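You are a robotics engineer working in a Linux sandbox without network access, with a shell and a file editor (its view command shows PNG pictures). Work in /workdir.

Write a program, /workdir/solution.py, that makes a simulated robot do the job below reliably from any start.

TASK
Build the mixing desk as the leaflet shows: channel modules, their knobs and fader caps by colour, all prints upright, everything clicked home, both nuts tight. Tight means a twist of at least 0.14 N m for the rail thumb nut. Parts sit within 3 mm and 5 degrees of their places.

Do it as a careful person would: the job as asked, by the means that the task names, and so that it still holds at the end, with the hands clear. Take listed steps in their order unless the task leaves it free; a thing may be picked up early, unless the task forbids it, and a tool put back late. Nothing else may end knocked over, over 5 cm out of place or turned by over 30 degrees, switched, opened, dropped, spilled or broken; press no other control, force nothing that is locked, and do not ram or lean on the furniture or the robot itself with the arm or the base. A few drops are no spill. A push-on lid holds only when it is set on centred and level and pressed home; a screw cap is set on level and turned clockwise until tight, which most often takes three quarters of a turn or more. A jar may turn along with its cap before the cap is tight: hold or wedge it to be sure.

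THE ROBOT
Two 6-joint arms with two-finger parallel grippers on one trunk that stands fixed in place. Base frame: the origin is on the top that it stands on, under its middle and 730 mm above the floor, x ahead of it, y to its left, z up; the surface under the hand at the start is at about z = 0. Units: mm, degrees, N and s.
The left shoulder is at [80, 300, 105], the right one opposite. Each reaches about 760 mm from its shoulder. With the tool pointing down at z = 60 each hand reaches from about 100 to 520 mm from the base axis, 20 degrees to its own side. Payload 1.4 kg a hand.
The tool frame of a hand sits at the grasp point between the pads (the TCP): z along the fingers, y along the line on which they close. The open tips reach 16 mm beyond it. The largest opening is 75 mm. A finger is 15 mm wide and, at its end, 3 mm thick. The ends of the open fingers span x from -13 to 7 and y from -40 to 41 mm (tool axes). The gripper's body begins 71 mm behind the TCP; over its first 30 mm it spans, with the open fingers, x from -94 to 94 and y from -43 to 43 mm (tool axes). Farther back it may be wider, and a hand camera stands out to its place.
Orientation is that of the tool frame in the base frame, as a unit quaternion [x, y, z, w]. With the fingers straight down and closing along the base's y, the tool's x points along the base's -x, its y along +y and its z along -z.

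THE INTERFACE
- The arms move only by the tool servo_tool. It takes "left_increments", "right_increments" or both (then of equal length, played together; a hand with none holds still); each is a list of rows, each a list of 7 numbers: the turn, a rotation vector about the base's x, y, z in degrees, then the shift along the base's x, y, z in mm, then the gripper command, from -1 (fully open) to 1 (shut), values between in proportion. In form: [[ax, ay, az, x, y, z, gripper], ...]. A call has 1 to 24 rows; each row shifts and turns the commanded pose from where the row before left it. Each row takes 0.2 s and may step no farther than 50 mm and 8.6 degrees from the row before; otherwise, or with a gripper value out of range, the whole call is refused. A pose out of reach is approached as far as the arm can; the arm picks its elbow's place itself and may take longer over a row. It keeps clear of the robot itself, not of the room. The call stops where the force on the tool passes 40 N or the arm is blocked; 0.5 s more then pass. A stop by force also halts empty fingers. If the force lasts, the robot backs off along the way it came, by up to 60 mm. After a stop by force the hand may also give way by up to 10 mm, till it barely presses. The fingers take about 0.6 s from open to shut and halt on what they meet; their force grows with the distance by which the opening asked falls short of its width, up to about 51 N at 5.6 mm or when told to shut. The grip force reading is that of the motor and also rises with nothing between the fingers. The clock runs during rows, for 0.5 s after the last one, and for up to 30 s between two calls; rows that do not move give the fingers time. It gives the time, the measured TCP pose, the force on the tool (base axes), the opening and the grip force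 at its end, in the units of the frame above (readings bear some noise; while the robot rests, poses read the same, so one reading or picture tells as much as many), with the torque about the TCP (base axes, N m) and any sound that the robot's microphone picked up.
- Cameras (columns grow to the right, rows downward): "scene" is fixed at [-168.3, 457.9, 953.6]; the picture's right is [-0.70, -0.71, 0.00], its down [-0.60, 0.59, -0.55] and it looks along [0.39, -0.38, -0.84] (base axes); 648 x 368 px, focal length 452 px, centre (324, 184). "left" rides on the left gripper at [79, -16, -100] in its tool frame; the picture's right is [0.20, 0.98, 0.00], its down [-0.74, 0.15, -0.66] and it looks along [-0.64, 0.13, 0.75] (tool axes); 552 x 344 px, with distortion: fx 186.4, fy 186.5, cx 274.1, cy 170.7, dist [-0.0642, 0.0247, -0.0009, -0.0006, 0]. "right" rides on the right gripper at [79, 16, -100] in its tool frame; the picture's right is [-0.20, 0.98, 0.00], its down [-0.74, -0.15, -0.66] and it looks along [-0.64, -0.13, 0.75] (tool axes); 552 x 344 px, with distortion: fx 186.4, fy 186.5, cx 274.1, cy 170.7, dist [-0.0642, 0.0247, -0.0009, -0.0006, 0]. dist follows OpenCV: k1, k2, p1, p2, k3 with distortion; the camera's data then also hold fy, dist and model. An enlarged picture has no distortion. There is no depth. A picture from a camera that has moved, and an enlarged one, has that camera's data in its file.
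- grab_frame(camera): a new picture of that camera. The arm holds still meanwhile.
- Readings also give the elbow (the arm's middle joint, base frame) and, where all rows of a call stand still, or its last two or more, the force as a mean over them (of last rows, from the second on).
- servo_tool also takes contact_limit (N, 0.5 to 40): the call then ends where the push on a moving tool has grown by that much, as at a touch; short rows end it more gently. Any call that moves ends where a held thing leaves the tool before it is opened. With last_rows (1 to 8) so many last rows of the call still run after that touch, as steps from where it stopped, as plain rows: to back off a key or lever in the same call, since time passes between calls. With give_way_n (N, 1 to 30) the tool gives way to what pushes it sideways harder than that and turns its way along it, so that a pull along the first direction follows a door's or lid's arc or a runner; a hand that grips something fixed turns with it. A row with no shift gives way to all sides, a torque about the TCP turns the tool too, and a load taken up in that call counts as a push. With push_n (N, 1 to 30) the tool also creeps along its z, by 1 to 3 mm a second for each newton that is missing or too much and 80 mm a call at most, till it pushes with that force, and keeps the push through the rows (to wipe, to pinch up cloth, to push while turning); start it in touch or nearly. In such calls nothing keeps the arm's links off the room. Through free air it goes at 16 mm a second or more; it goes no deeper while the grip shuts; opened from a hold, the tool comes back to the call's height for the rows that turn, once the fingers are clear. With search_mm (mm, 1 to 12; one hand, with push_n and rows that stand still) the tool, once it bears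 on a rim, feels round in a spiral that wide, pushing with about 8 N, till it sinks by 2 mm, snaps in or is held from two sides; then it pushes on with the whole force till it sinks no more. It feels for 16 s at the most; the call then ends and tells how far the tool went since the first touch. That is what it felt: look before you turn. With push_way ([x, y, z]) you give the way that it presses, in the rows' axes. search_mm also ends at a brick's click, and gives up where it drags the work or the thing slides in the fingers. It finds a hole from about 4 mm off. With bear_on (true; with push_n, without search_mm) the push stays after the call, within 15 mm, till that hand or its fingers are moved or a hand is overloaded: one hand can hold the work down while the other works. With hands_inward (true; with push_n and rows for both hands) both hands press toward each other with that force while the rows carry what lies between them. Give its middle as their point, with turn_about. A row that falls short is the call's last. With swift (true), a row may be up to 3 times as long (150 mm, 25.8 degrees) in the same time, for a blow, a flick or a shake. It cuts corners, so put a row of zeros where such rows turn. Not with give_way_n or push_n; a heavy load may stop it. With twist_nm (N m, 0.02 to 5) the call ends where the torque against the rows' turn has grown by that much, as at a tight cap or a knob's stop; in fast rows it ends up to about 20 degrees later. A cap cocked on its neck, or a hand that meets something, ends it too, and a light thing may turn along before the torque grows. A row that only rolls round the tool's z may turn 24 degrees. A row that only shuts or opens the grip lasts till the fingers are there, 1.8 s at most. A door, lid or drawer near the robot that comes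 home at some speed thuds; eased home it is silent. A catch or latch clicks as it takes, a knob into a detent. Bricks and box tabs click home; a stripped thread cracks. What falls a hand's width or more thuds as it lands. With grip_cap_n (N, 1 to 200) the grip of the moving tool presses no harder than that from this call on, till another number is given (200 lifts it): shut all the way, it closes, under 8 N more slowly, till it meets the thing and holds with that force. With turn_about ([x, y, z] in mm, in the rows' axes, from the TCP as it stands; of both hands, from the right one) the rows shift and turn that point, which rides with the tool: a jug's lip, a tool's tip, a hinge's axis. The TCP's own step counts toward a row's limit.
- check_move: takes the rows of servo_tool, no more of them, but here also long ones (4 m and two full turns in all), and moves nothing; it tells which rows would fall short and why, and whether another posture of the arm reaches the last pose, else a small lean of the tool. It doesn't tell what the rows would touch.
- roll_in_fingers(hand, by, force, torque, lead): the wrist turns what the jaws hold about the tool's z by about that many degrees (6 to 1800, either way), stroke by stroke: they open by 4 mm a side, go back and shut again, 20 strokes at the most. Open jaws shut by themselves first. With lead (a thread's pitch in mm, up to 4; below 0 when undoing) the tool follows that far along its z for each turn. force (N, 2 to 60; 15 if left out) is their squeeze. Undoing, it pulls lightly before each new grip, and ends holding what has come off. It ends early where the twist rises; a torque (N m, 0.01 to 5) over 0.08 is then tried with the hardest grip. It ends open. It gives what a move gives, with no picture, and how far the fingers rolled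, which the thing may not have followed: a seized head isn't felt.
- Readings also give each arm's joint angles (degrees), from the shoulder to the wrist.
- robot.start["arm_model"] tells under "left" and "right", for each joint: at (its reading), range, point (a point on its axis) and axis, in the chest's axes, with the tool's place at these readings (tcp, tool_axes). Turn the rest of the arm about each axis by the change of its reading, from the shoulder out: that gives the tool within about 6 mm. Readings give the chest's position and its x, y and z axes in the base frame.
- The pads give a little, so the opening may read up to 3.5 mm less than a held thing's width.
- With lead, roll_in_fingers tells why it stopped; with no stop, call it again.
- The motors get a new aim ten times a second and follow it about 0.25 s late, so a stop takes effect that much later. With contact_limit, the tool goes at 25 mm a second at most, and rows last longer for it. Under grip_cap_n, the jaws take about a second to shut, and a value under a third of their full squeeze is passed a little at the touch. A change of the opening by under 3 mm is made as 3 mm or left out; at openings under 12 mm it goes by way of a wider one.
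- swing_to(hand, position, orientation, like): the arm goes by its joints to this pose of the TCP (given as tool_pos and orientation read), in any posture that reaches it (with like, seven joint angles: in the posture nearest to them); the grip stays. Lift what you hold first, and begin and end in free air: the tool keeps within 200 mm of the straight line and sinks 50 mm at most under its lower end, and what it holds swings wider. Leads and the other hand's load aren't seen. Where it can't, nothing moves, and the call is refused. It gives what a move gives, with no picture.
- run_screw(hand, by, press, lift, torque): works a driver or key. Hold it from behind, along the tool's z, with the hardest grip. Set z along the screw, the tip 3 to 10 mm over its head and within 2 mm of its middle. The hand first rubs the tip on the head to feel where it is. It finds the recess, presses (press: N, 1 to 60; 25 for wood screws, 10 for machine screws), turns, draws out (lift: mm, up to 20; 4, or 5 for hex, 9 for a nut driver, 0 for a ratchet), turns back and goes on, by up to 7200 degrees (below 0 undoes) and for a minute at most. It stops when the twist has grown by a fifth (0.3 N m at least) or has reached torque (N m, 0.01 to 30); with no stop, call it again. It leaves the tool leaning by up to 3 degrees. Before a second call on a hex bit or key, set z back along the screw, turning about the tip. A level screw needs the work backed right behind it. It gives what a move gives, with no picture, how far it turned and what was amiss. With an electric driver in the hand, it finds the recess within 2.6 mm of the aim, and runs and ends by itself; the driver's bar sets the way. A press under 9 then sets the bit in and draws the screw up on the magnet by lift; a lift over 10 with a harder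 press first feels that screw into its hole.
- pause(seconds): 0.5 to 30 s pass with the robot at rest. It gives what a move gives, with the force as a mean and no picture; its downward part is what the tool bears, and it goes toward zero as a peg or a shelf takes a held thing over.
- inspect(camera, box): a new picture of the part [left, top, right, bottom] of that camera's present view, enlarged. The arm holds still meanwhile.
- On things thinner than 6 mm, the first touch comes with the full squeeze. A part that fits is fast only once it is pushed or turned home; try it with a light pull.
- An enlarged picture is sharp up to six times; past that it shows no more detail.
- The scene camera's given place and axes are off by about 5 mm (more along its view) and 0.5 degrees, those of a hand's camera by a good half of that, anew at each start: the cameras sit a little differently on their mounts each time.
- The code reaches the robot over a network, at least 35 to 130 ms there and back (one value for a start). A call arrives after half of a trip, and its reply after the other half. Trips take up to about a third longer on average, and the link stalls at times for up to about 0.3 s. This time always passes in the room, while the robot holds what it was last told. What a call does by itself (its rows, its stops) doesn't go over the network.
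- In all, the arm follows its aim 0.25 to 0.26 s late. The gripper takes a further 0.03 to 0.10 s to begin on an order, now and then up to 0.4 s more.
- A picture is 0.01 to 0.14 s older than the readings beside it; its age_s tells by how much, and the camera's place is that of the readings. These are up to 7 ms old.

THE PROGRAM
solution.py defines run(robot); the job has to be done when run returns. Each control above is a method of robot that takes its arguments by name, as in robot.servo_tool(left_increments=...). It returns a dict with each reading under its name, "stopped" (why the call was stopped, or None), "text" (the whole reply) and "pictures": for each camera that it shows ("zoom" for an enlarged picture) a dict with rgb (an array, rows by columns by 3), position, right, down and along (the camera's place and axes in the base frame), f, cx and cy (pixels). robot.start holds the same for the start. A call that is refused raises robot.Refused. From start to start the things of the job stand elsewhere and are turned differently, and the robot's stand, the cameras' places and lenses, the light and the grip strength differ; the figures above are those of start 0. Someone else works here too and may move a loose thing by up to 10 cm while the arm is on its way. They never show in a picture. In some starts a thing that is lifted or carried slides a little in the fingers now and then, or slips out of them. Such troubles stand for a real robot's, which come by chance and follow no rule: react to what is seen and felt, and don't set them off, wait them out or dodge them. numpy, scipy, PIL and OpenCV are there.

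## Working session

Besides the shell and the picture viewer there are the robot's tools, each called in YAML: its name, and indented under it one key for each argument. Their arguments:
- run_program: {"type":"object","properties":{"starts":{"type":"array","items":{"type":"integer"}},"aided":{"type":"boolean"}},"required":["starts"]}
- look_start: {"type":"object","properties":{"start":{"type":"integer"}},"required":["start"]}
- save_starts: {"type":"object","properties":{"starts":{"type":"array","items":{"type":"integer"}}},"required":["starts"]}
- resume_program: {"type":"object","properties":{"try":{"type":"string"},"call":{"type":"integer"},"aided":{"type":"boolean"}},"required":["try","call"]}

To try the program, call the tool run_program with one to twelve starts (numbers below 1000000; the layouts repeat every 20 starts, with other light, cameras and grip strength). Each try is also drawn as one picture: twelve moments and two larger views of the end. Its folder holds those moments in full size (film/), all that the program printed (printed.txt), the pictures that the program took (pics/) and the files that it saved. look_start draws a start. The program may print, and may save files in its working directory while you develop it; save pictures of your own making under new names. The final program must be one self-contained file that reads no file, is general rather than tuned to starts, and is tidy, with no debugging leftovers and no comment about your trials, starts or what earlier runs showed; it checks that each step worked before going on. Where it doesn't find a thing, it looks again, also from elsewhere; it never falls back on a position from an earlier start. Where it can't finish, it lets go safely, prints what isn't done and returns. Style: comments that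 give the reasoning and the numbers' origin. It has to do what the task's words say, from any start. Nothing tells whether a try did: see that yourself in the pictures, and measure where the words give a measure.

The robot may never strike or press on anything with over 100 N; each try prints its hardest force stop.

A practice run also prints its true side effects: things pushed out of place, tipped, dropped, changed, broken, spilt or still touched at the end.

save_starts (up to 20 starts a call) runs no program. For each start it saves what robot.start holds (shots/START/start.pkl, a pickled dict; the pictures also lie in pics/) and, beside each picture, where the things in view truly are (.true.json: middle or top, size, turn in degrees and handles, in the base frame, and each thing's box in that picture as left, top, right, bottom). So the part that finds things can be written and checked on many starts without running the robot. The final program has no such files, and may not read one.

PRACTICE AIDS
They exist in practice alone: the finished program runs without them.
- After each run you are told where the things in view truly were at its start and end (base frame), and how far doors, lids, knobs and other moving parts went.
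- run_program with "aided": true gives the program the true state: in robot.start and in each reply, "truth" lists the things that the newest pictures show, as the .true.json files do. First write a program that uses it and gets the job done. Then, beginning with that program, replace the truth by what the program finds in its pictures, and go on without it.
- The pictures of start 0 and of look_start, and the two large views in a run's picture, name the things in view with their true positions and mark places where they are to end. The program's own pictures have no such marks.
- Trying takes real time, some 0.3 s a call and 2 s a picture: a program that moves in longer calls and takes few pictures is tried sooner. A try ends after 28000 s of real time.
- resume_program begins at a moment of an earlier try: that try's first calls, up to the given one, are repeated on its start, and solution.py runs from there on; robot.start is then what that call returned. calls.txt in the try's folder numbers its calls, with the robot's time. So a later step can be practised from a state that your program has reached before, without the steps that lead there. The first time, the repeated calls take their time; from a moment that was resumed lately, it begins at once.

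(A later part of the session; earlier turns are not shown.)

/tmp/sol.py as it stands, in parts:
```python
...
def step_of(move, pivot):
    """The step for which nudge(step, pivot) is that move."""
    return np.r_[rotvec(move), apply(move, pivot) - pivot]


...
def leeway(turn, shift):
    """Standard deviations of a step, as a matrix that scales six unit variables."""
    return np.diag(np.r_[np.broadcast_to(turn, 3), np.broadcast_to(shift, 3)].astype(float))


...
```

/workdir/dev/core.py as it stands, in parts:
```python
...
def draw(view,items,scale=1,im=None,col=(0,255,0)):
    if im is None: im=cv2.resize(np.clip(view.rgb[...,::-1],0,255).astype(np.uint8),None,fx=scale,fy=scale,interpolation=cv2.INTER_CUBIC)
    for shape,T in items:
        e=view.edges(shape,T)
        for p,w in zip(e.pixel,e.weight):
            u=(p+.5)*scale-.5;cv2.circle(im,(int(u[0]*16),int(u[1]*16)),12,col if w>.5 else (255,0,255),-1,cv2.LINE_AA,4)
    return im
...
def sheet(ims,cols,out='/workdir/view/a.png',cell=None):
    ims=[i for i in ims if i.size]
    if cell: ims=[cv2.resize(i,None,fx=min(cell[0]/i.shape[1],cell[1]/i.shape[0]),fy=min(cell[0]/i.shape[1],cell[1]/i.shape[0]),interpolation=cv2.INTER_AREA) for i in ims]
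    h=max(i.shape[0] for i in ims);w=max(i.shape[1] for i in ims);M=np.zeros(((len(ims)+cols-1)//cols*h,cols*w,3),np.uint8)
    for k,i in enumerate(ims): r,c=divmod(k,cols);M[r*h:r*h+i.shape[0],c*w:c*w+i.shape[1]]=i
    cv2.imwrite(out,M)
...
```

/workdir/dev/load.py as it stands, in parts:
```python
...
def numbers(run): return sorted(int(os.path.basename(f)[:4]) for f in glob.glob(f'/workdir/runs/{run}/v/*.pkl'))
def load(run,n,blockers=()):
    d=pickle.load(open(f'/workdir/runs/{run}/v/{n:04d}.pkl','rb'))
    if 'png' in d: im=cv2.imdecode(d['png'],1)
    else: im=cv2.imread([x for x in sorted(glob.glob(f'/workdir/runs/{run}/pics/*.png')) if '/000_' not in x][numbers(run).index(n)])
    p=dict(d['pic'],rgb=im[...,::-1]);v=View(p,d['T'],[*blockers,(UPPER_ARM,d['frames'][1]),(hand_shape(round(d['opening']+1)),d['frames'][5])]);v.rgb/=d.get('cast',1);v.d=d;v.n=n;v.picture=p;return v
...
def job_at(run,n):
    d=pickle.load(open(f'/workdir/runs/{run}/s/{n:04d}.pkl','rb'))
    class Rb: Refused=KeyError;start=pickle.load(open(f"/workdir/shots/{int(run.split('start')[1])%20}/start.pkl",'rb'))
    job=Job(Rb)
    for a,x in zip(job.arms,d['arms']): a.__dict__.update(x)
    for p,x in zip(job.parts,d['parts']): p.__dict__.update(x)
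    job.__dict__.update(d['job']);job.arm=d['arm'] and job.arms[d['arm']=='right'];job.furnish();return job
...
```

```bash
cd /workdir; cat src/55_blobs.py src/20_shapes.py; cat dev/tracer.py dev/load.py
```

```text
# --------------------------------------------------------------------------
# Searching for parts
# --------------------------------------------------------------------------

# middle: a point at the height of the board that lines up with it; way: its long axis.
Blob = namedtuple("Blob", "tone middle way radius")
# One search after another: how far round the likeliest place, and whether it is thorough.
SEARCHES = ((160, False), (160, True), (2000, True))


def blobs(view, wanted, thorough):
    """Patches of paint, then clusters of edges, that no known thing explains.

    wanted tells which points of the table are of interest. A thorough search
    also looks at what lies on top of known things.
    """
    rows, columns = np.indices(view.size[::-1])
    ground = at_height(view.eye, view.rays(np.c_[columns.ravel(), rows.ravel()]), BOARD)
    ground = ground.reshape(view.rgb.shape)
    free, lines = wanted(ground), np.zeros(ground.shape[:2], np.uint8)
    for shape, T in view.blockers:
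        if shape is FURNITURE or thorough and shape.marks:
            edges = view.edges(shape, T)
            half = edges.across[:, ::-1] * (1, -1) * (norm(edges.gain) * edges.length / 2)[:, None]
            ends = np.stack([edges.pixel - half, edges.pixel + half], 1)
            cv2.polylines(lines, np.rint(ends).astype(np.int32), False, 1, 7)
        else:
            # The robot's own parts are modelled more roughly than the kit.
            margin = disc(3 if shape.marks else 9)
            free &= cv2.dilate(view.covered((s, T) for s in shape.solids), margin) == 0
    masks = {tone: mask & free for tone, mask in view.tones.items()}
    change = np.stack([cv2.Sobel(view.rgb, -1, k, 1 - k) / 8 for k in (0, 1)], -1)
    strength = norm(change).max(-1) / (cv2.blur(view.rgb.mean(-1), (7, 7)) + 20)
    masks[None] = (strength > 1.2 * CLEAR_EDGE) & free & (lines == 0)
    found = []
    for tone, mask in masks.items():
        mask = cv2.morphologyEx(mask.view(np.uint8), cv2.MORPH_CLOSE, disc(2 if tone else 4))
        count, labels = cv2.connectedComponents(cv2.morphologyEx(mask, cv2.MORPH_OPEN, disc(1)))
        for label in range(1, count):
            points = ground[labels == label][:, :2].astype(np.float32)
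            middle, sides, angle = cv2.minAreaRect(points)
            if len(points) >= 15 and min(sides) > 5 and max(sides) > 9:
                found.append(Blob(tone, np.r_[middle, BOARD], angle + 90 * (sides[1] > sides[0]),
                                  np.hypot(*sides) / 2))
    return found


def could_be(part, blob):
    """Whether paint and size allow it. Seen from above, a knob shows hardly any paint."""
    size = blob.radius / part.shape.radius
    if blob.tone:
        return blob.tone == part.tone and 0.35 < size < 2.2
    return ((part.tone not in TONES or isinstance(part, Knob))
            and (0.15 if part.long else 0.5) < size < 2.5)


def guesses(part, blob, view, floor, turns):
    """Poses in which the part, in one of these turns from upright, would make that blob."""
    axis = np.ptp(part.shape.corners, axis=0).argmax()
    ray, poses = unit(blob.middle - view.eye), []
    # Only a piece of a long part may have shown.
    slack = max(part.shape.radius - 15 - blob.radius, 0) * part.long
    shifts = np.linspace(-slack, slack, 1 + 2 * int(slack / 20 + 0.7)) * (slack > 6)
    for R, yaw in itertools.product(turns, range(0, 360, 180 if part.long else 30)):
        R = turn(Z, blob.way - 90 * axis + yaw) @ R
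        if all(abs(R - seen @ part.same).max((1, 2)).min() > 0.2 for seen in poses):
            poses.append(R)
    for R, shift in itertools.product(poses, shifts):
        rise = apply(part.lying(R, np.zeros(3)), part.shape.centre)[2]
        # Near the board's edge it may lie on either level.
        for ground in {floor.ground(view.eye + 7 * aside, ray, rise) for aside in (X, Y, -X, -Y)}:
            middle = at_height(view.eye, ray, ground + rise) + shift * turn(Z, blob.way)[:3, 0]
            yield part.lying(R, np.r_[middle[:2], ground])


def best_fit(part, view, poses):
    """Search roughly from each pose, then fit from the four that promise most."""
    spread, rough = leeway(1.5 + 130 / part.shape.radius, 2.5 + part.shape.radius / 16), []
    for T in poses:
        edges, pivot = view.edges(part.shape, T), apply(T, part.shape.centre)
        if len(edges.pixel) >= 12:
            z, share = search(view, edges, pivot, spread)
            rough.append(((share - 0.2) * edges.weight @ edges.length, nudge(spread @ z, pivot) @ T))
    rough.sort(key=lambda guess: -guess[0])
    fits = [part.marked_down(view, fit([(part.shape, T)], view, spread / 2)) for _, T in rough[:4]]
    return max(fits, key=merit, default=None)


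def recognise(view, blob, parts, floor, thorough):
    """The part that explains the blob best, with its fit. Upright is tried first, then the
    other ways to lie, and for painted parts or in a thorough search also leaning ones."""
    leaning = [turn(axis, angle) for axis in (X, Y) for angle in range(30, 360, 30)]
    stages = (lambda part: part.rests[:part.holder is None], lambda part: part.rests[1:],
              lambda part: leaning * bool(blob.tone or thorough) * (not part.long))
    found = []
    for stage in stages:
        for part in {id(p.shape): p for p in parts[::-1] if could_be(p, blob)}.values():
            best = best_fit(part, view, guesses(part, blob, view, floor, stage(part)))
            if (best and part.credible(view, best, 0.7) and part.wears_its_tone(view, best.T)
                    and weakest_side(view, part.shape, best.T) > 0.42):
                found.append((merit(best), part, best))
        if any(best.score > part.least_score + 0.1 for _, part, best in found):
            break
    return max(found, key=lambda entry: entry[0], default=(0, None, None))[1:]


class Scout(Bench):
    """Finds the loose parts."""

    def missing(self):
        return [part for part in self.parts if part.T is None]

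    def identify(self, arm, view, thorough):
        """Enlarge all that a wide view does not explain and try the missing parts on it.
        Only a thorough search looks on the desk, or for a part outside its holder."""
        def enlarged(point, radius):
            return arm.look(self.things(), point, radius + 15)

        for part in self.missing():
            if part.holder is not None and view.shows_well(place(part.holder)[None] + 20 * Z)[0]:
                zoom = enlarged(apply(part.holder, part.shape.centre), part.shape.radius)
                self.note(arm, part, zoom, fit([(part.shape, part.holder)], zoom, leeway(1, 1.5)),
                          view)
        for blob in blobs(view, self.in_reach, thorough):
            parts = [part for part in self.missing()
                     if could_be(part, blob) and (thorough or part.holder is None)]
            ray = unit(blob.middle - view.eye)
            middle = at_height(view.eye, ray, self.floor.ground(view.eye, ray, 8) + 8)
            if (view.hidden(middle[None])[0] or norm(middle - view.eye) > 450
                    or middle[2] > 0 and not thorough):
                continue
            picture = view
            part, found = recognise(view, blob, [p for p in parts if p.long], self.floor, thorough)
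            short = [p for p in parts if not p.long]
            if short and not part:
                picture = enlarged(middle, max(blob.radius, *(p.shape.radius for p in short)))
                part, found = recognise(picture, blob, short, self.floor, thorough)
            if part:
                self.note(arm, part, picture, found, view)

    def note(self, arm, part, picture, found, view):
        """Take down a part found in a picture, and strike it off the wide view."""
        if part.credible(picture, found, 0.7):
            part.adopt(picture, found, self.floor)
        if part.T is not None and (picture is view or not picture.inside(
                picture.project(apply(part.T, part.shape.corners))).all()):
            self.inspect(arm, part)
        if part.T is not None and self.clashes(part):
            part.forget()
        if part.T is not None:
            view.blockers.append((part.shape, part.T))

    def clashes(self, part):
        """Whether a sighting would put it well inside another thing."""
        points = apply(part.T, part.skin)
        return any((shape.gaps(apply(inv(T), points)) < -4).mean() > 0.15
                   for shape, T in [(DESK, self.desk), *self.placed(but=part)])

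    def survey(self, wanted, centre, size, searches=SEARCHES):
        """Search about a rectangle till the wanted parts are found."""
        def found():
            # A false sighting would keep the true part from being looked for, or hide another.
            for part in self.parts:
                self.confirm(part)
            return set(wanted).isdisjoint(self.missing())

        for margin, thorough in searches:
            for arm, view in self.sweep(centre, size, margin):
                self.identify(arm, view, thorough)
                if set(wanted).isdisjoint(self.missing()) and found():
                    return
            if found():
                return

    def inspect(self, arm, part):
        """Look at a part from where the arm is; forget its place if it is not there."""
        view = arm.look(self.things(but=part), part.middle, part.shape.radius + 12)
        if not part.study(view, self.floor):
            part.forget()
        return part.T is not None

    def confirm(self, part, views=0):
        """Look at a loose part from so many new sides, and on till it is sure."""
        def elsewhere(q, eyes):
            aside = eyes - part.middle
            apart = [angle_between(aside[:, :2], bearing) for bearing in part.bearings]
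            return ((angle_between(aside, Z) - 45) / 12) ** 2 - np.min(apart or [0], 0) / 25

        while part.T is not None and not part.seated and (views > 0 or not part.sure):
            arm, views = self.visit(part.middle, elsewhere, 220, but=part), views - 1
            part.bearings.append(place(arm.camera(arm.q))[:2] - part.middle[:2] if arm else X[:2])
            if arm:
                self.inspect(arm, part)

    def find(self, part):
        """Know where a part is and which way round."""
        self.confirm(part)
        if part.T is None:
            self.survey([part], part.last_seen, (100, 100))
        if part.T is None:
            # It may have been taken for another part of its colour.
            for other in self.parts:
                if other.tone == part.tone and not other.seated:
                    other.forget()
            raise Setback("it is not to be found")


# --------------------------------------------------------------------------
# The kit. Sizes were measured in enlarged pictures. All places are given from
# the middle of the desk's top: x to the rear, y to the left, z up. A part's
# frame lies in the middle of the face that it sits on and has these axes once
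# the part is fitted with its print upright.
# --------------------------------------------------------------------------

def hue_of(*rgb):
    return unit(np.array(rgb) - np.mean(rgb))


PAINTS = {"red": hue_of(200, 45, 45), "yellow": hue_of(235, 200, 40),
          "green": hue_of(50, 160, 80), "blue": hue_of(45, 95, 200)}
WOOD, ORANGE = hue_of(215, 170, 115), hue_of(230, 120, 30)

BOARD, TABLE = -38.0, -48.0
SLOTS = {colour: (-36.0, 113.0 - 52 * i) for i, colour in enumerate(PAINTS)}
STUDS, STUD_HEIGHT = ((36.8, 87.1), (36.8, -16.9)), 40.3
BATTERY_SLOT, METER_SLOT, AERIAL_SOCKET = (84.6, 31.0), (70.7, -103.9), (85.0, 118.6)
MASTER_SHAFT, PHONES_SHAFT = (-61.5, -106.9), (3.4, -106.9)
MODULE_HEIGHT, TAB_HEIGHT, GAIN_X, FADER_X = 19.7, 7.6, 34.2, -27.7
CARD_DEPTH, PLUG_DEPTH, SHAFT_HEIGHT, TANG_HEIGHT, RAIL_HEIGHT = 11.0, 15.0, 12.3, 10.2, 20.0
KNOB_GAP, CAP_GAP = 1.5, 1.0
AERIAL_BLOCK, BLOCK_TOP, RACK_TOP = (24.5, -319.4), BOARD + 18, BOARD + 13


def patch(middle, size, z, hue=NO_HUE, light=0):
    return Mark(rectangle(span(middle[0], size[0]), span(middle[1], size[1]), z), hue, light)


def strokes(z, width, *lines, hue=NO_HUE):
    """Dark print: each line is given as x, y, x, y, ... of its corners."""
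    marks = []
    for line in lines:
        corners = np.c_[np.reshape(line, (-1, 2)), np.full(len(line) // 2, z)]
        for a, b in zip(corners, corners[1:]):
            side = width / 2 * unit(np.cross(Z, b - a))
            marks.append(Mark([a - side, b - side, b + side, a + side], hue, -1))
    return marks


def bore(radius, z, middle=(0, 0)):
    """The mouth of a hole: on the underside at z = 0, else on top."""
    return Mark(circle(radius, z, middle)[::1 if z else -1], light=-1)


def card(x=span(0, 1.6), y=span(0, 1.6)):
    """The circuit card under a part, which plugs into a slot of the desk."""
    return box(x, y, (-CARD_DEPTH, 0), seen=0.3)


def shaft(middle, z):
    """A potentiometer's shaft with the flat hexagonal nut at its foot."""
    return [drum((5.8, 5.8), (z, z + 1), middle, 6, seen=0),
            drum((3, 3), (z + 1, z + SHAFT_HEIGHT), middle, 12)]


def desk_shape():
    solids = [box((-110.6, 108.5), (-142, 142), (BOARD, 0), seen=0.3)]
    for y in ((142.7, 152), (-150.9, -140.2)):
        solids.append(box((-112.5, 108.5), y, (BOARD, 1.3), 1.5, hue=WOOD, seen=0.3))
    solids += [drum((2.8, 2.8), (0, STUD_HEIGHT), middle, 12) for middle in STUDS]
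    solids += shaft(MASTER_SHAFT, 0) + shaft(PHONES_SHAFT, 0)
    marks = [patch((-103.4, SLOTS[c][1]), (12.4, 35.4), 0, PAINTS[c]) for c in PAINTS]
    frames = [(middle, (77.7, 10.2)) for middle in SLOTS.values()]
    for middle, size in frames + [(BATTERY_SLOT, (10.2, 48)), (METER_SLOT, (36.2, 10.2))]:
        marks += [patch(middle, size, 0, light=1),
                  patch(middle, np.subtract(size, 6.4), 0, light=-1)]
    marks += [Mark(circle(6.9, 0.5, AERIAL_SOCKET), light=1), bore(3.4, 0.5, AERIAL_SOCKET)]
    return Shape(solids, marks, 3)


def board_shape():
    """The board that the desk is fixed to, with the aerial's block and the racks' bars."""
    solids = [box((-166.7, 344), (-348.6, 399), (TABLE, BOARD)),
              box(*(span(middle, 28) for middle in AERIAL_BLOCK), (BOARD, BLOCK_TOP))]
    bars = [(-9, 10, (176, 402)), (90.7, 10, (176, 402)),
            (91.3, 7, (-340, -281)), (114.8, 7, (-340, -281))]
    solids += [box(span(x, width), y, (BOARD, RACK_TOP)) for x, width, y in bars]
    solids += [box((82, 128), span(y, 7), (BOARD, RACK_TOP)) for y in (-225, -189)]
    return Shape(solids, pitch=6)


def print_on(colour):
    """Hue and lightness of the print: black on yellow, white on the rest."""
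    return (NO_HUE, -1) if colour == "yellow" else (-PAINTS[colour], 1)


def module_shape(colour):
    top = MODULE_HEIGHT
    solids = [box((-60, 60), (-17.3, 17.3), (0, top), 0.99, hue=PAINTS[colour]),
              box((60, 82), (-12, 12), (0, TAB_HEIGHT)), card(x=(-35, 35)),
              box(span(FADER_X, 7.8), (-1.05, 1.05), (top, top + TANG_HEIGHT))]
    marks = [patch((-23.8, 0), (55.5, 2.9), top, light=-1)]
    marks += [patch((-50.6 + 6.63 * k, y), (0.8, 5.6), top, *print_on(colour))
              for k in range(9) for y in (-8.9, 8.9)]
    return Shape(solids + shaft((GAIN_X, 0), top), marks, 3)


def rail_shape():
    holes = [bore(3.9, z, (0, y)) for z in (0, RAIL_HEIGHT) for y in (-52, 52)]
    return Shape([box((-9, 9), (-98, 98), (0, RAIL_HEIGHT))], holes, 3, mirrors=True)


def nut_shape():
    """A knurled drum on a narrower collar."""
    solids = [drum((10.9, 10.9), (3.9, 14.4)), drum((7, 7), (0, 3.9), seen=0.3)]
    return Shape(solids, [bore(3.2, 15), bore(3.2, 0)])


def knob_shape(radii, height, disc, hue=NO_HUE, light=1):
    """A fluted cone with a metal disc on top and the bore beneath."""
    marks = [Mark(circle(disc, height), -hue, light), bore(3.1, 0)]
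    return Shape([drum(radii, (0, height - 0.7), hue=hue)], marks)


def cap_shape(colour):
    body = box((-11.8, 11.8), (-7.8, 7.8), (0, 16), 1.5, hue=PAINTS[colour])
    slot = Mark(rectangle(span(0, 9), span(0, 2.8), 0)[::-1], light=-1)
    return Shape([body], [patch((0, 0), (2.3, 14.1), 16, *print_on(colour)), slot], 1.5)


def battery_shape():
    """Its marks are the straight strokes of the word BATTERY."""
    stems = [(0.9, y, 9.3, y) for y in (26.4, 7.9, 0.7, -4.3, -12.4)]
    bars = [(8.6, 11.4, 8.6, -10), (5.1, -5.2, 5.1, -9.8), (1.6, -5.2, 1.6, -10)]
    word = strokes(26, 1.6, *stems, *bars, (0.9, 18.2, 9.3, 15.1, 0.9, 11.9),
                   (0.9, -22.8, 4.3, -22.8), (9.3, -19.7, 4.3, -22.8, 9.3, -25.9))
    body = box((-16.9, 16.9), (-35, 35), (0, 26), 2, hue=ORANGE)
    return Shape([body, card(y=(-20.5, 6.5)), card(y=(9.5, 20.5))], word)


def meter_shape():
    """Its marks are the face, the scale with its red end, the needle and the letters VU."""
    marks = [patch((0, 0), (31.5, 45.1), 22, light=1),
             *strokes(22, 0.9, (1.3, 18, 5.5, 12, 7.8, 5.5, 8.4, 0, 7.3, -7.5),
                      (3.2, 17.2, -13.8, 4.2)),
             *strokes(22, 1.7, (7.3, -7.5, 5, -13, 1.4, -17.6), hue=PAINTS["red"]),
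             *strokes(22, 1.2, (-5.8, 5.6, -11.8, 3.3, -5.8, 1),
                      (-5.8, -0.7, -11.2, -0.7, -11.2, -4.8, -5.8, -4.8))]
    return Shape([box((-19, 19), (-26, 26), (0, 22), 1.5), card(x=(-14.5, 14.5))], marks)


def aerial_shape():
    return Shape([drum((6.5, 4.6), (13.5, 74.5)), drum((6.5, 6.5), (0, 13.5)),
                  drum((3, 3), (-PLUG_DEPTH, 0), sides=12)])
"""dev layer: log what the job does"""
from hook import *
def wrap(cls,name,after=None,before=None):
    f=getattr(cls,name)
    def g(s,*a,**k):
        if before: before(s,*a,**k)
        r=f(s,*a,**k)
        if after: after(s,r,*a,**k)
        return r
    setattr(cls,name,g)
def tilt(T): return round(float(angle_between(T[:3,2],Z)),1)
def htilt(T): return None if T is None else round(float(angle_between(T[:3,2],-Z)))
r1=lambda x:np.round(x,1)
wrap(Part,'study',lambda s,r,v,f:log('study',s.name,getattr(v,'n',0),r,r1(s.middle),'tilt',tilt(s.T),'ev',s.evidence.round()))
wrap(Planner,'choose',lambda s,r,p,w:log('choose',p.name,r.arm.name,'cost',r1(r.cost),'lean',htilt(r.tool),'w',r1(r.width),'hold',r1(place(inv(p.T)@r.tool)),htilt(inv(p.T)@r.tool)))
def _fl(s,r,p,v):
    c=apply(s.held,p.shape.centre);s._v=v
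    log('  load',v.n,f'f{v.focal[0]:.0f} {r[0].score:.2f} {r[0].length:.0f}',r1(step_of(r[0].T@inv(s.held),c)),f'| {r[1].score:.2f} {r[1].length:.0f}',r1(step_of(r[1].T@inv(s.held),c)) if r[1].score>r[0].score+.05 else '',s.arm.opening)
    pickle.dump(('load',v.n,p.name,s.held,s.doubt,s.arm.tool),LOADS);LOADS.flush()
LOADS=open('loads.pkl','ab')
wrap(Job,'fit_load',_fl)
_lal=Job.look_at_load
def lal(s,p):
    h=s.held;_lal(s,p);st=step_of(s.held@inv(h),apply(h,p.shape.centre))
    if norm(st[3:])>2.5 or norm(st[:3])>6: log('  SLID',p.name,r1(st),'up',r1(s.arm.tool[2,:3]))
Job.look_at_load=lal
wrap(Job,'look_at_desk',lambda s,r,a,v,p:log('  desk',v.n,f'{r.score:.2f} {r.length:.0f}',r1(step_of(r.T,place(p.seat)))))
TRUE={'battery':'plug-in battery pack','meter':'level meter module','phones knob':'headphone level knob','aerial':'stub aerial','rail':'module clamp rail'}
def true_name(p): return TRUE.get(p.name) or p.name.replace(' knob',' channel knob').replace(' module',' channel module')
START=int(os.getcwd().split('start')[-1]) if 'start' in os.getcwd() else 0
def _loc(s,T,p):
    tr=[t for t in getattr(s._v,'truth',None) or [] if t['name']==true_name(p)];err=''
    if tr:
        mid=(p.shape.corners.min(0)+p.shape.corners.max(0))/2
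        err='err '+str(r1(apply(T,mid)-apply(inv(desk_true(START)),tr[0]['centre'])))+f" t{tr[0]['tilt']}"
    log('  at',r1(place(T)-place(p.seat)),'tilt',r1(swing(Z,T[:3,2])[:2]),'yaw %.1f'%((rotvec(T@inv(p.seat))[2]+90)%180-90) if len(p.feet)>1 else '','F',s.arm.force.round(),err)
wrap(Job,'locate',_loc)
def rows(name):
    f=getattr(Job,name)
    def g(s,*a,**k):
        rows=[];arm=s.arm;play=arm.play;t0=place(arm.tool)
        def p(*a,**k): play(*a,**k);rows.append(f'{(place(arm.tool)-t0)[2]:.1f}:{arm.force[2]:.0f}')
        arm.play=p
        try: f(s,*a,**k)
        finally:
            del arm.play
            if rows: log('  '+name,s.clicked,*rows,'side',r1(place(arm.tool)-t0)[:2],'F',arm.force[:2].round())
    setattr(Job,name,g)
for name in ('touch','press','draw_out'): rows(name)
_cd=Bench.check_desk
def cd(s):
    d=s.desk;_cd(s);log('CHECK desk',r1(step_of(s.desk@inv(d),place(d))))
Bench.check_desk=cd
wrap(Job,'seat',before=lambda s,p,t:log('SEAT',p.name,'lean',htilt(t),'q',s.arm.joints(t).round()))
wrap(Job,'put_down',before=lambda s,p,t:log('PUT',p.name,'lean',htilt(t),'at',r1(place(t@s.held)),'tilt',tilt(t@s.held)))
wrap(Job,'find_on_desk',lambda s,r,a,p:log('  on desk',p.name,f'{r.score:.2f}',r1(place(r.T)-place(p.seat)),'tilt',tilt(r.T)))
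wrap(Job,'near_seat',lambda s,r,a,p,*k:log('HOME',p.name,r))
wrap(Job,'stroke',lambda s,r,p:log('STROKE',r[0].name,len(r[1]),'lean',htilt(r[1][0])))
wrap(Job,'wind',lambda s,r,a,p:log('  wind',r,'T',a.torque[2],'F',r1(a.force),'open',a.opening))
def _go(s,p,w):
    s.arms[0].play([s.arms[0].aim],rest=0);snapshot(s,p.name)
wrap(Job,'fit_part',before=_go)
def _print(*a): log('PRINT',*a);print(*[str(x)[:110] for x in a])
core.print=_print
def snapshot(job,tag):
    d=dict(n=Proxy.n,arms=[{k:v for k,v in a.__dict__.items() if k not in('robot',)} for a in job.arms],parts=[{k:getattr(p,k) for k in('T','doubt','evidence','seated','done','last_seen','bearings','layovers','seat')} for p in job.parts],
           job={k:getattr(job,k) for k in('width','doubt','held','clicks','lifted','desk')},arm=job.arm and job.arm.name)
    os.makedirs('s',exist_ok=True);pickle.dump(d,open(f's/{Proxy.n:04d}.pkl','wb'));log('snapshot',Proxy.n,tag)
def restore(robot,path):
    d=pickle.load(open(path,'rb'));start=robot.start
    class Rb: Refused=robot.Refused
    Rb.start=pickle.load(open(f"/workdir/shots/{int(path.split('start')[1].split('/')[0])%20}/start.pkl",'rb'))
    job=Job(Rb);px=Proxy(robot);Proxy.n=d['n']
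    for a,x in zip(job.arms,d['arms']): a.__dict__.update(x);a.robot=px
    for p,x in zip(job.parts,d['parts']): p.__dict__.update(x)
    job.__dict__.update(d['job']);job.arm=d['arm'] and job.arms[d['arm']=='right'];job.furnish();return job

wrap(Scout,'survey',before=lambda s,w,c,*a:log('SURVEY',len(w),w[0].name,r1(c)))
wrap(Scout,'clashes',lambda s,r,p:r and log('clash',p.name))
class Cap_(BaseException): pass
def trial(robot,cap=3400,goes=5,job=None):
    """whole job, but parts that keep failing are skipped and the real time is capped"""
    def check(s,*a,**k):
        if time.time()-T0>cap and not s.arm: raise Cap_()
    wrap(Bench,'go',before=check);wrap(Job,'fit_part',before=check)
    whole=Job.assemble;core.GOES=goes
    def assemble(s):
        while True:
            try: return whole(s)
            except Setback as e:
                p=[p for p in s.parts if not p.done][0];_print('SKIP',p.name);p.done=True
                for o in s.parts:
                    if isinstance(p,Module) and o.tone==p.tone or isinstance(p,Rail) and isinstance(o,Nut): o.done=True
    Job.assemble=assemble
    try: core.run(Proxy(robot)) if job is None else job.assemble()
    except Cap_: _print('TIME CAP')
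from core import *
def numbers(run): return sorted(int(os.path.basename(f)[:4]) for f in glob.glob(f'/workdir/runs/{run}/v/*.pkl'))
def load(run,n,blockers=()):
    d=pickle.load(open(f'/workdir/runs/{run}/v/{n:04d}.pkl','rb'))
    if 'png' in d: im=cv2.imdecode(d['png'],1)
    else: im=cv2.imread([x for x in sorted(glob.glob(f'/workdir/runs/{run}/pics/*.png')) if '/000_' not in x][numbers(run).index(n)])
    p=dict(d['pic'],rgb=im[...,::-1]);v=View(p,d['T'],[*blockers,(UPPER_ARM,d['frames'][1]),(hand_shape(round(d['opening']+1)),d['frames'][5])]);v.rgb/=d.get('cast',1);v.d=d;v.n=n;v.picture=p;return v
def bench(run,parts=()):
    s=int(run.split('start')[1])
    class Rb: start=pickle.load(open(f'/workdir/shots/{s%20}/start.pkl','rb'))
    b=Planner(Rb,list(parts))
    for n in numbers(run):
        d=pickle.load(open(f'/workdir/runs/{run}/v/{n:04d}.pkl','rb'));a=b.arms[d['arm']=='right'];a.errors,a.stand,a.mount=d['errors'],d['stand'],d['mount'];a.cast=d.get('cast',np.ones(3))
    b.furnish();return b
def show_blobs(v,B,sc=1):
    im=draw(v,[],sc)
    for bl in B:
        u=v.project(bl.middle)*sc;r=bl.radius*v.focal[0]/((bl.middle-v.eye)@v.T[:3,2])*sc
        cv2.circle(im,u.astype(int),int(r),{'red':(0,0,255),'green':(0,255,0),'blue':(255,0,0),'yellow':(0,255,255),'orange':(0,128,255),None:(255,0,255)}[bl.tone],1)
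    return im
def job_at(run,n):
    d=pickle.load(open(f'/workdir/runs/{run}/s/{n:04d}.pkl','rb'))
    class Rb: Refused=KeyError;start=pickle.load(open(f"/workdir/shots/{int(run.split('start')[1])%20}/start.pkl",'rb'))
    job=Job(Rb)
    for a,x in zip(job.arms,d['arms']): a.__dict__.update(x)
    for p,x in zip(job.parts,d['parts']): p.__dict__.update(x)
    job.__dict__.update(d['job']);job.arm=d['arm'] and job.arms[d['arm']=='right'];job.furnish();return job
def named(job,name): return [p for p in job.parts if p.name==name][0]
```

```bash
cd /workdir; cat dev/calib.py; cat dev/hook.py; head -60 runs/027_start63/log.txt | cut -c1-200
```

```text
from load import *
run=sys.argv[1];r1=lambda x:np.round(x,1)
job=job_at(run,int(sorted(os.listdir(f'/workdir/runs/{run}/s'))[0][:4]))
for a in job.arms:
    q,seen,wh=(np.array(c) for c in zip(*a.sightings));m,_=a.misses(q,seen,a.errors)
    print(a.name,r1(a.errors))
    for i in range(len(q)): print('  ',q[i].round(),r1(m[i]),r1(norm(wh[i]@m[i])))
"""dev layer: logs pictures with their model poses"""
import core,pickle,time,os
from core import *
T0=time.time()
LOG=open('log.txt','a',buffering=1)
def log(*a): print(f'[{time.time()-T0:5.0f} c{Proxy.n}]',*a,file=LOG)
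class Proxy:
    n=0;truth=None
    def __init__(s,r): s._r=r;s.start=r.start;s.Refused=r.Refused;s.last=r.start
    def __getattr__(s,k):
        f=getattr(s._r,k)
        def g(**kw):
            r=f(**kw);Proxy.n+=1
            if 'left_tool_pos' in r: s.last=r
            Proxy.truth=r.get('truth')
            if r.get('stopped'): log('STOPPED',r['stopped'])
            for l in r['text'].splitlines():
                if l.startswith('heard'): log(l)
            return r
        return g
os.makedirs('v',exist_ok=True)
_init=View.__init__
def init(s,picture,T,blockers=()): _init(s,picture,T,blockers);s.picture=picture
View.__init__=init
_look=Arm.look
def look(s,*a,**k):
    v=_look(s,*a,**k);v.n=Proxy.n;v.truth=Proxy.truth
    pickle.dump(dict(truth=v.truth,png=cv2.imencode('.png',v.picture['rgb'][...,::-1])[1],pic={k:x for k,x in v.picture.items() if k!='rgb'},T=v.T,q=s.q,arm=s.name,opening=s.opening,errors=s.errors,cast=s.cast,stand=s.stand,mount=s.mount,frames=s.frames(s.q)),open(f'v/{v.n:04d}.pkl','wb'))
    return v
Arm.look=look
TRAIL=open('trail.pkl','ab')
_play=Arm.play
def play(s,path,*a,**k):
    a0=s.aim
    try: _play(s,path,*a,**k)
    finally: pickle.dump(('play',Proxy.n,s.name,a0,s.aim,s.q,s.force,s.torque,s.opening),TRAIL);TRAIL.flush()
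Arm.play=play
[   96 c47] SURVEY 20 red module [0. 0. 0.]
[  100 c50] study red fader cap 50 True [-110.1  191.1  -30.1] tilt 1.0 ev [65. 51. 40. 51.]
[  103 c51] study green fader cap 51 True [-65.3 251.3 -29.9] tilt 0.7 ev [65. 34. 39. 35.]
[  119 c53] study phones knob 53 True [ -42.3 -206.6  -29.8] tilt 0.2 ev [71.  4.]
[  124 c54] study left nut 54 True [  22.4 -196.6  -29.1] tilt 0.2 ev [55. 16.]
[  153 c58] study rail 57 True [-238.6  -15.8  -38.1] tilt 0.3 ev [308. 212.]
[  156 c59] study rail 59 True [-238.7  -15.8  -38.2] tilt 0.7 ev [583. 232.]
[  160 c62] study red knob 62 True [-105.9 -237.   -29.6] tilt 0.6 ev [73. 11.]
[  162 c63] study yellow knob 63 True [-164.7 -333.2  -27.4] tilt 0.8 ev [58.  9.]
[  164 c64] study green knob 64 True [-145.8 -186.8  -29.7] tilt 0.5 ev [64.  8.]
[  166 c65] study blue knob 65 True [-188.3 -277.1  -37.5] tilt 86.4 ev [48.  6.]
[  168 c66] study blue knob 66 True [-187.3 -276.   -35.8] tilt 86.2 ev [85. 11.]
[  196 c74] study aerial 74 True [  23.9 -320.7   17. ] tilt 0.4 ev [87. 31.]
[  199 c75] study battery 75 True [  89.7 -277.   -12.2] tilt 4.8 ev [212. 128. 129.  39.]
[  227 c83] study right nut 83 True [  24.7 -259.3  -27. ] tilt 178.2 ev [51. 53.]
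[  236 c84] study master knob 84 True [ -23.2 -314.7  -27.9] tilt 2.6 ev [45. 10.]
[  294 c102] study yellow module 102 True [ 37.9 198.3 -15.3] tilt 0.4 ev [272. 160. 169. 127.]
[  297 c103] study yellow module 103 True [ 38.8 198.4 -16.1] tilt 0.5 ev [669. 317. 332. 220.]
[  299 c104] study yellow fader cap 104 True [-85.8 378.5 -30.3] tilt 0.6 ev [64. 42. 47. 41.]
[  302 c105] study blue fader cap 105 True [-145.   360.3  -30.2] tilt 0.8 ev [60. 31. 31. 32.]
[  325 c111] study blue module 111 True [ 48.9 257.  -15.2] tilt 0.2 ev [289. 184. 190. 160.]
[  327 c112] study blue module 112 True [ 53.2 258.3 -20.4] tilt 4.5 ev [595. 331. 357. 282.]
[  352 c118] study red module 118 True [ 33.1 303.8 -14.9] tilt 0.1 ev [343. 186. 165. 173.]
[  354 c119] study red module 119 True [ 33.3 304.1 -14.7] tilt 0.5 ev [687. 343. 312. 241.]
[  354 c119] study green module 118 True [ 15.1 402.9 -22.3] tilt 94.0 ev [194.  66.  83. 156.]
[  357 c120] study green module 120 True [ 15.4 403.3 -21.6] tilt 91.6 ev [386. 135. 168. 301.]
[  545 c173] study right nut 173 True [  25.5 -261.   -28.6] tilt 0.6 ev [104.  82.]
[  549 c175] study master knob 175 True [ -21.9 -315.1  -27.7] tilt 0.4 ev [86.  5.]
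[  552 c177] study aerial 177 True [  25.1 -321.9   17.2] tilt 0.5 ev [166.  19.]
[  555 c179] study aerial 179 True [  32.4 -321.8   15.2] tilt 2.5 ev [267.  30.]
[  586 c187] study meter 187 True [ 104.6 -208.9  -14.3] tilt 0.4 ev [284. 100. 100. 130.]
[  587 c188] snapshot 188 red module
[  588 c188] choose red module left cost 3.9 lean 1 w 34.6 hold [-24.  -0.  27.] 0
[  597 c192] study red module 192 False [ 33.3 304.1 -14.7] tilt 0.5 ev [687. 343. 312. 241.]
[  597 c192] PRINT red module: it is no longer where it was
[  603 c196] CHECK desk [ 0.   0.  -0.5 -3.1 -4.   0. ]
[  603 c197] snapshot 197 red module
[  603 c197] SURVEY 1 red module [ 33.3 304.1 -14.7]
[  611 c201] study red module 201 True [ 44.7 318.2 -14.8] tilt 0.3 ev [340. 207. 168. 170.]
[  612 c202] study red module 202 True [ 44.5 318.5 -15. ] tilt 1.1 ev [752. 399. 343. 258.]
[  612 c202] choose red module left cost 1.2 lean 11 w 34.6 hold [21.9 -0.  21.8] 10
[  616 c204] study red module 204 False [ 44.5 318.5 -15. ] tilt 1.1 ev [752. 399. 343. 258.]
[  616 c204] PRINT red module: it is no longer where it was
[  621 c208] CHECK desk [0. 0. 0. 0. 0. 0.]
[  622 c209] snapshot 209 red module
[  622 c209] SURVEY 1 red module [ 44.5 318.5 -15. ]
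[  626 c211] study red module 211 True [ 34.7 310.8 -12.6] tilt 4.5 ev [342. 213. 189. 158.]
[  628 c212] study red module 212 True [ 34.9 311.1 -15.2] tilt 0.5 ev [730. 415. 367. 275.]
[  632 c214] study red module 214 False [ 34.9 311.1 -15.2] tilt 0.5 ev [730. 415. 367. 275.]
[  638 c216] study blue module 216 False [ 53.2 258.3 -20.4] tilt 4.5 ev [595. 331. 357. 282.]
[  638 c216] SURVEY 1 red module [ 34.9 311.1 -15.2]
[  644 c218] study red module 218 True [ 49.8 282.8  -9. ] tilt 3.1 ev [272. 163. 168. 159.]
[  645 c219] study red module 219 True [ 49.8 283.   -8.9] tilt 2.1 ev [569. 315. 337. 294.]
[  646 c219] choose red module left cost 0.7 lean 12 w 34.6 hold [-2.1  0.  21.8] 10
[  651 c221] study red module 221 False [ 49.8 283.   -8.9] tilt 2.1 ev [569. 315. 337. 294.]
[  651 c221] PRINT red module: it is no longer where it was
[  658 c225] CHECK desk [0. 0. 0. 0. 0. 0.]
[  659 c226] snapshot 226 red module
[  659 c226] SURVEY 1 red module [ 49.8 283.   -8.9]
[  664 c228] study blue module 228 True [ 41.1 256.5 -14.5] tilt 0.1 ev [196. 150. 139.  96.]
```

```bash
cd /workdir; cat src/10_geometry.py | head -120; cat src/35_room.py; du -sh runs; df -h . | tail -1
```

```text
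import contextlib
import functools
import itertools
from collections import namedtuple

import cv2
import numpy as np
from numpy.linalg import inv
from scipy.ndimage import gaussian_filter1d, maximum_filter1d
from scipy.optimize import linprog
from scipy.sparse.csgraph import shortest_path
from scipy.spatial.transform import Rotation


class Setback(Exception):
    """A step did not work; the part has to be looked at and tried anew."""


# --------------------------------------------------------------------------
# Poses: 4 x 4 matrices or arrays of them, in mm and degrees
# --------------------------------------------------------------------------

X, Y, Z = np.eye(3)
HERE = np.eye(4)


def at(*place):
    T = np.eye(4)
    T[:3, 3] = np.hstack(place)
    return T


def turn(axis, angle):
    """A turn about a unit axis; an array of angles gives an array of poses."""
    angle = np.radians(np.asarray(angle, float))[..., None, None]
    x, y, z = axis
    K = np.array([[0, -z, y, 0], [z, 0, -x, 0], [-y, x, 0, 0], [0, 0, 0, 0]])
    return HERE + np.sin(angle) * K + (1 - np.cos(angle)) * (K @ K)


def place(T):
    return T[..., :3, 3]


def rotvec(T):
    return Rotation.from_matrix(T[..., :3, :3]).as_rotvec(degrees=True)


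def apply(T, points):
    turned = np.asarray(points, float) @ T[..., :3, :3].swapaxes(-1, -2)
    return turned + (place(T)[..., None, :] if np.ndim(points) > 1 else place(T))


def nudge(step, pivot=np.zeros(3)):
    """The move that turns by the vector step[:3] about the pivot and shifts by step[3:]."""
    return at(pivot + step[3:]) @ turn(unit(step[:3]), norm(step[:3])) @ at(-pivot)


def step_of(move, pivot):
    """The step for which nudge(step, pivot) is that move."""
    return np.r_[rotvec(move), apply(move, pivot) - pivot]


def norm(v):
    return np.linalg.norm(v, axis=-1)


def unit(v):
    return v / (norm(v)[..., None] + 1e-12)


def dot(a, b):
    return (a * b).sum(-1)


def angle_between(a, b):
    return np.degrees(np.arccos(np.clip(dot(unit(a), unit(b)), -1, 1)))


def swing(a, b):
    """The smallest turn that takes direction a to direction b, as a vector."""
    return unit(np.cross(a, b)) * angle_between(a, b)


# --------------------------------------------------------------------------
# Shapes: a few convex solids and the marks printed on them
# --------------------------------------------------------------------------

NO_HUE = np.zeros(3)


class Solid:
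    """A convex body between two anticlockwise rings of points.

    hue: the paint's colour direction, if it has one. soft: the radius by which
    its edges are rounded beyond the rings. seen: how far its edges can be
    trusted to show in a picture (0: it only hides things and is in the way).
    """

    def __init__(self, lower, upper, hue=NO_HUE, soft=0.0, seen=1.0):
        self.lower, self.upper = np.array(lower, float), np.array(upper, float)
        self.hue, self.soft, self.seen = hue, soft, seen
        self.corners = np.vstack([self.lower, self.upper])
        sides = unit(np.cross(np.roll(self.lower, -1, 0) - self.lower, self.upper - self.lower))
        axis = unit(np.cross(self.lower[1] - self.lower[0], self.lower[2] - self.lower[1]))
        self.normals = np.vstack([sides, -axis, axis])
        anchors = np.vstack([self.lower, self.lower[0], self.upper[0]])
        self.offsets = dot(self.normals, anchors) + soft
        self.centre = self.corners.mean(0)
        self.radius = norm(self.corners - self.centre).max() + soft
        self.hull = self.skin(max(self.radius / 8, 3))

    def edges(self):
        """Each edge's ends, the normals beside it and whether it is a sharp one."""
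        n, N = len(self.lower), self.normals
        for i in range(n):
            j = (i + 1) % n
            yield self.lower[i], self.lower[j], N[i], N[n], True
            yield self.upper[i], self.upper[j], N[i], N[n + 1], True
            yield self.lower[j], self.upper[j], N[i], N[j], n <= 8


# --------------------------------------------------------------------------
# What is in the way
# --------------------------------------------------------------------------

def disc(radius):
    return cv2.getStructuringElement(cv2.MORPH_ELLIPSE, (2 * radius + 1, 2 * radius + 1))


def at_height(eye, rays, z):
    return eye + rays * ((z - eye[2]) / np.minimum(rays[..., 2:], -1e-3))


class Room:
    """The height of everything on the table, as a map of 2 mm cells."""

    CELL, CORNER, CELLS = 2.0, np.array([-520.0, -900.0]), np.array([450, 900])
    # The map is also kept with everything grown sideways by so many cells.
    GROWTH = np.array([0, 1, 2, 4, 7, 12, 20, 28, 36])

    def __init__(self, items, under=None):
        self.height = under.height.copy() if under else np.full(self.CELLS, TABLE, np.float32)
        for shape, T in items:
            for solid in shape.solids:
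                self.add(solid, T)

    def cells(self, points):
        index = np.rint((points[..., :2] - self.CORNER) / self.CELL).astype(int)
        return tuple(np.moveaxis(np.clip(index, 0, self.CELLS - 1), -1, 0))

    def add(self, solid, T):
        corners = apply(T, solid.corners)
        rows, columns = (np.arange(index[0], index[1] + 1) for index in
                         self.cells(np.array([corners.min(0) - 4, corners.max(0) + 4])))
        normals = solid.normals @ T[:3, :3].T
        # Half a cell is added sideways, so that thin things fall on one.
        offsets = solid.offsets + normals @ place(T) + norm(normals[:, :2]) * self.CELL / 2
        x, y = self.CORNER[0] + self.CELL * rows, self.CORNER[1] + self.CELL * columns
        rise = np.where(abs(normals[:, 2]) < 1e-6, 1e-6, normals[:, 2])
        z = (offsets - x[:, None, None] * normals[:, 0] - y[:, None] * normals[:, 1]) / rise
        top, bottom = z[..., rise > 0].min(-1), z[..., rise < 0].max(-1)
        window = np.ix_(rows, columns)
        self.height[window] = np.maximum(self.height[window], np.where(top > bottom, top, TABLE))

    def height_at(self, points):
        return self.height[self.cells(points)]

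    def grown(self):
        maps = [self.height]
        for by in np.diff(self.GROWTH):
            maps.append(cv2.dilate(maps[-1], disc(by)))
        return np.stack(maps, -1)

    def gaps(self, points, radii):
        """The clearance of balls. Heights are known better than places and count double."""
        above = (points[..., 2] - radii).astype(np.float32)[..., None]
        beside = ((self.GROWTH + 0.5) * self.CELL - radii[:, None]).astype(np.float32)
        return np.minimum(2 * (above - self.grown[self.cells(points)]), beside).max(-1)

    def ground(self, eye, ray, rise):
        """The height of what a thing lies on whose middle is on the ray, so far above it."""
        points = at_height(eye, ray, np.arange(60, TABLE - 1, -2)[:, None] + rise)
        heights = self.height_at(points)
        height = heights[np.argmax(heights >= points[:, 2] - rise - 0.1)]
        # Parts lie between the racks' bars and beside the block rather than on them.
        return height if height > BLOCK_TOP + 1 else min(height, BOARD)

    def shows(self, points, eyes):
        """Whether nothing stands between points and eyes, but for the first 20 mm."""
        way = eyes - points
        ray = np.linspace(points + 20 * unit(way), points + 0.8 * way, 40)
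        return (ray[..., 2] > self.height_at(ray)).all(0)
9.3G	runs
/dev/vda        252G   11G   71G  14% /
```

```bash
cd /workdir; cat dev/core.py; cat > dev/cal2.py <<'EOF'
from load import *
run=sys.argv[1];r1=lambda x:np.round(x,1)
job=job_at(run,int(sorted(os.listdir(f'/workdir/runs/{run}/s'))[0][:4]))
ims=[]
for n in numbers(run):
    if n>47: break
    v=load(run,n);a=job.arms[v.d['arm']=='right']
    s=[x for x in a.sightings if abs(x[0]-v.d['q']).max()<1e-6]
    if s:
        T=v.T@s[0][1];f=fit([(DESK,T)],v,leeway(1,3),np.zeros(3),False)
        print(n,a.name,f'{f.score:.2f} {f.length:.0f}',r1(step_of(T,np.zeros(3))))
        if a.name=='left': ims.append(draw(v,[(DESK,T)],1))
    else: print(n,a.name,'none')
sheet(ims,'/workdir/view/a.png',3)
EOF
cd dev; python cal2.py 027_start63
```

```text
import glob,pickle,time,sys,json,os
for f in sorted(glob.glob('/workdir/src/*.py')): exec(compile(open(f).read(),f,'exec'))
np.set_printoptions(suppress=True,linewidth=200,precision=2)
cv2.setNumThreads(1)
def draw(view,items,scale=1,im=None,col=(0,255,0)):
    if im is None: im=cv2.resize(np.clip(view.rgb[...,::-1],0,255).astype(np.uint8),None,fx=scale,fy=scale,interpolation=cv2.INTER_CUBIC)
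    for shape,T in items:
        e=view.edges(shape,T)
        for p,w in zip(e.pixel,e.weight):
            u=(p+.5)*scale-.5;cv2.circle(im,(int(u[0]*16),int(u[1]*16)),12,col if w>.5 else (255,0,255),-1,cv2.LINE_AA,4)
    return im
def crop(im,view,shape,T,scale,pad=15,size=None):
    uv=view.project(apply(T,shape.corners))*scale;a=np.maximum(uv.min(0)-pad,0).astype(int);b=np.minimum(uv.max(0)+pad,im.shape[1::-1]).astype(int)
    return im[a[1]:b[1],a[0]:b[0]]
def label(im,t):
    im=np.ascontiguousarray(im);cv2.putText(im,t,(3,12),0,.42,(0,0,0),3);cv2.putText(im,t,(3,12),0,.42,(255,255,255),1);return im
def sheet(ims,cols,out='/workdir/view/a.png',cell=None):
    ims=[i for i in ims if i.size]
    if cell: ims=[cv2.resize(i,None,fx=min(cell[0]/i.shape[1],cell[1]/i.shape[0]),fy=min(cell[0]/i.shape[1],cell[1]/i.shape[0]),interpolation=cv2.INTER_AREA) for i in ims]
    h=max(i.shape[0] for i in ims);w=max(i.shape[1] for i in ims);M=np.zeros(((len(ims)+cols-1)//cols*h,cols*w,3),np.uint8)
    for k,i in enumerate(ims): r,c=divmod(k,cols);M[r*h:r*h+i.shape[0],c*w:c*w+i.shape[1]]=i
    cv2.imwrite(out,M)
def truth(s):
    out={}
    for f in glob.glob(f'/workdir/shots/{s%20}/pics/*.true.json'):
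        for t in json.load(open(f))['things']: out[(t['name'],tuple(t['centre']))]=t
    return list(out.values())
def desk_true(s):
    b=[t for t in truth(s) if t['name']=='blue channel module'][0]['centre'];return at(b[0]-51,b[1]-261,48)
def pfit(build,P,keys,sets,spread,iters=4,reach=(4,3,2,2),quiet=False):
    """sets: list of [view, T]; fits params and poses"""
    from scipy.spatial import cKDTree
    P=dict(P)
    for it in range(iters):
        S=build(P);dS=[build({**P,k:P[k]+1e-3}) for k in keys];H=np.eye(len(keys))*.05;g=np.zeros(len(keys));sc=[]
        for st in sets:
            v=st[0];f=fit([(S,st[1])],v,spread,rough=it==0);sc.append(f.score)
            e=v.edges(S,f.T)
            if len(e.pixel)<3: continue
            o,c=nearest_edges(v,e,reach[min(it,len(reach)-1)]);loc=apply(inv(f.T),e.points)
            idx=cKDTree(S.points+S.soft[:,None]*S.out).query(loc)[1]
            B=np.stack([dot(((d.points+d.soft[:,None]*d.out-S.points-S.soft[:,None]*S.out)[idx]*1e3)@f.T[:3,:3].T,e.gain) if len(d.points)==len(S.points) else 0*o for d in dS],1)
            A=slopes(e,apply(f.T,S.centre))@spread;r=o;W=e.weight*c/(1+(o/1.5)**2)
            K=np.linalg.solve((A.T*W)@A+np.eye(6)*2,(A.T*W)@np.c_[B,r]);M=np.c_[B,r];N=(M.T*W)@M-((A.T*W)@M).T@K
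            H+=N[:-1,:-1];g+=N[:-1,-1];st[1]=f.T
        d=np.linalg.solve(H,g)
        for k,x in zip(keys,d):P[k]+=float(np.clip(x,-1,1))
    sd=np.sqrt(np.diag(np.linalg.inv(H)))
    if not quiet: print(' '.join(f'{k}={P[k]:.2f}({s:.2f})' for k,s in zip(keys,sd)));print('scores',np.array(sc))
    return P
4 left none
9 left 0.63 1645 [ 1.3  1.   0.2  2.6 54.7  3.3]
12 left 0.52 2324 [ 0.7 -0.1  0.2  1.5 10.4 -4.5]
14 left 0.86 2318 [ -0.5  -0.2  -0.    0.4 -51.1   2.5]
17 left 0.88 2654 [  0.6   0.2  -0.2 -20.4 -63.9  10.4]
19 left 0.58 1961 [-0.8  0.9  0.3 -2.  14.9  1.3]
22 left 0.89 2363 [  0.2  -0.3   0.3   5.1 -39.3   2. ]
24 left 0.89 2345 [ 0.7  0.7  0.2 -0.7 -6.4 -7.1]
26 left 0.81 2181 [ 0.6  0.2 -0.4  2.9 -2.9 -6.8]
30 right 0.91 2405 [-1.5 -3.2  5.5  2.8 -0.7 -7.1]
33 right 0.91 2397 [ 0.1 -1.4 -1.1 12.6  1.7  9.6]
35 right 0.89 1385 [ 0.1 -0.4  0.  -0.8  1.6 -1.1]
38 right 0.90 2137 [-0.1 -0.1 -0.1  1.4  0.   1.1]
40 right 0.90 2343 [ 0.1 -0.  -0.1 -1.   0.6 -0.2]
42 right 0.90 2293 [-0.  -0.   0.1  0.9  0.5  0.1]
45 right 0.92 1881 [-0.   0.3  0.  -1.8  0.5 -1.1]
47 right 0.91 2326 [ 0.2 -0.4  0.1  0.5  0.4  0.9]Traceback (most recent call last):
  File "/workdir/dev/cal2.py", line 14, in <module>
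    sheet(ims,'/workdir/view/a.png',3)
    ~~~~~^^^^^^^^^^^^^^^^^^^^^^^^^^^^^
  File "/workdir/dev/core.py", line 20, in sheet
    h=max(i.shape[0] for i in ims);w=max(i.shape[1] for i in ims);M=np.zeros(((len(ims)+cols-1)//cols*h,cols*w,3),np.uint8)
                                                                               ~~~~~~~~^~~~~
TypeError: unsupported operand type(s) for +: 'int' and 'str'
```

```bash
cd /workdir/dev; cat > cal3.py <<'EOF'
from load import *
r1=lambda x:np.round(x,1)
for run in sys.argv[1:]:
    job=job_at(run,int(sorted(os.listdir(f'/workdir/runs/{run}/s'))[0][:4]));out=[];al=[]
    for n in numbers(run):
        if n>60: break
        v=load(run,n);a=job.arms[v.d['arm']=='right']
        s=[x for x in a.sightings if abs(x[0]-v.d['q']).max()<1e-6]
        if s:
            T=v.T@s[0][1];f=fit([(DESK,T)],v,leeway(1,3),np.zeros(3),False)
            out.append(f.score);al.append(max(fit([(DESK,T@at(0,k,0))],v,leeway(1.5,4),np.zeros(3)).score for k in (52,-52)))
    print(run,'true',np.sort(out)[:4],'med %.2f'%np.median(out),'alias',np.sort(al)[-3:])
EOF
OMP_NUM_THREADS=1 python cal3.py $(cd ../runs; ls -d 027_* | head -6) & OMP_NUM_THREADS=1 python cal3.py $(cd ../runs; ls -d 027_* | tail -6); wait
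```

```text
027_start60 true [0.87 0.88 0.88 0.89] med 0.90 alias [0.65 0.65 0.66]
027_start62 true [0.85 0.87 0.87 0.89] med 0.90 alias [0.6  0.61 0.62]
027_start63 true [0.52 0.58 0.63 0.81] med 0.89 alias [0.86 0.88 0.88]
027_start64 true [0.84 0.84 0.84 0.87] med 0.90 alias [0.58 0.58 0.59]
027_start65 true [0.85 0.87 0.87 0.87] med 0.88 alias [0.61 0.63 0.63]
027_start67 true [0.84 0.86 0.86 0.88] med 0.89 alias [0.64 0.66 0.7 ]
027_start69 true [0.83 0.85 0.86 0.86] med 0.88 alias [0.6  0.61 0.7 ]
027_start70 true [0.81 0.85 0.85 0.86] med 0.87 alias [0.59 0.62 0.69]
027_start72 true [0.85 0.85 0.87 0.87] med 0.89 alias [0.6  0.66 0.67]
027_start75 true [0.85 0.87 0.87 0.87] med 0.90 alias [0.61 0.62 0.66]
027_start76 true [0.86 0.86 0.88 0.89] med 0.89 alias [0.59 0.6  0.6 ]
027_start79 true [0.86 0.87 0.87 0.89] med 0.91 alias [0.58 0.6  0.62]
```

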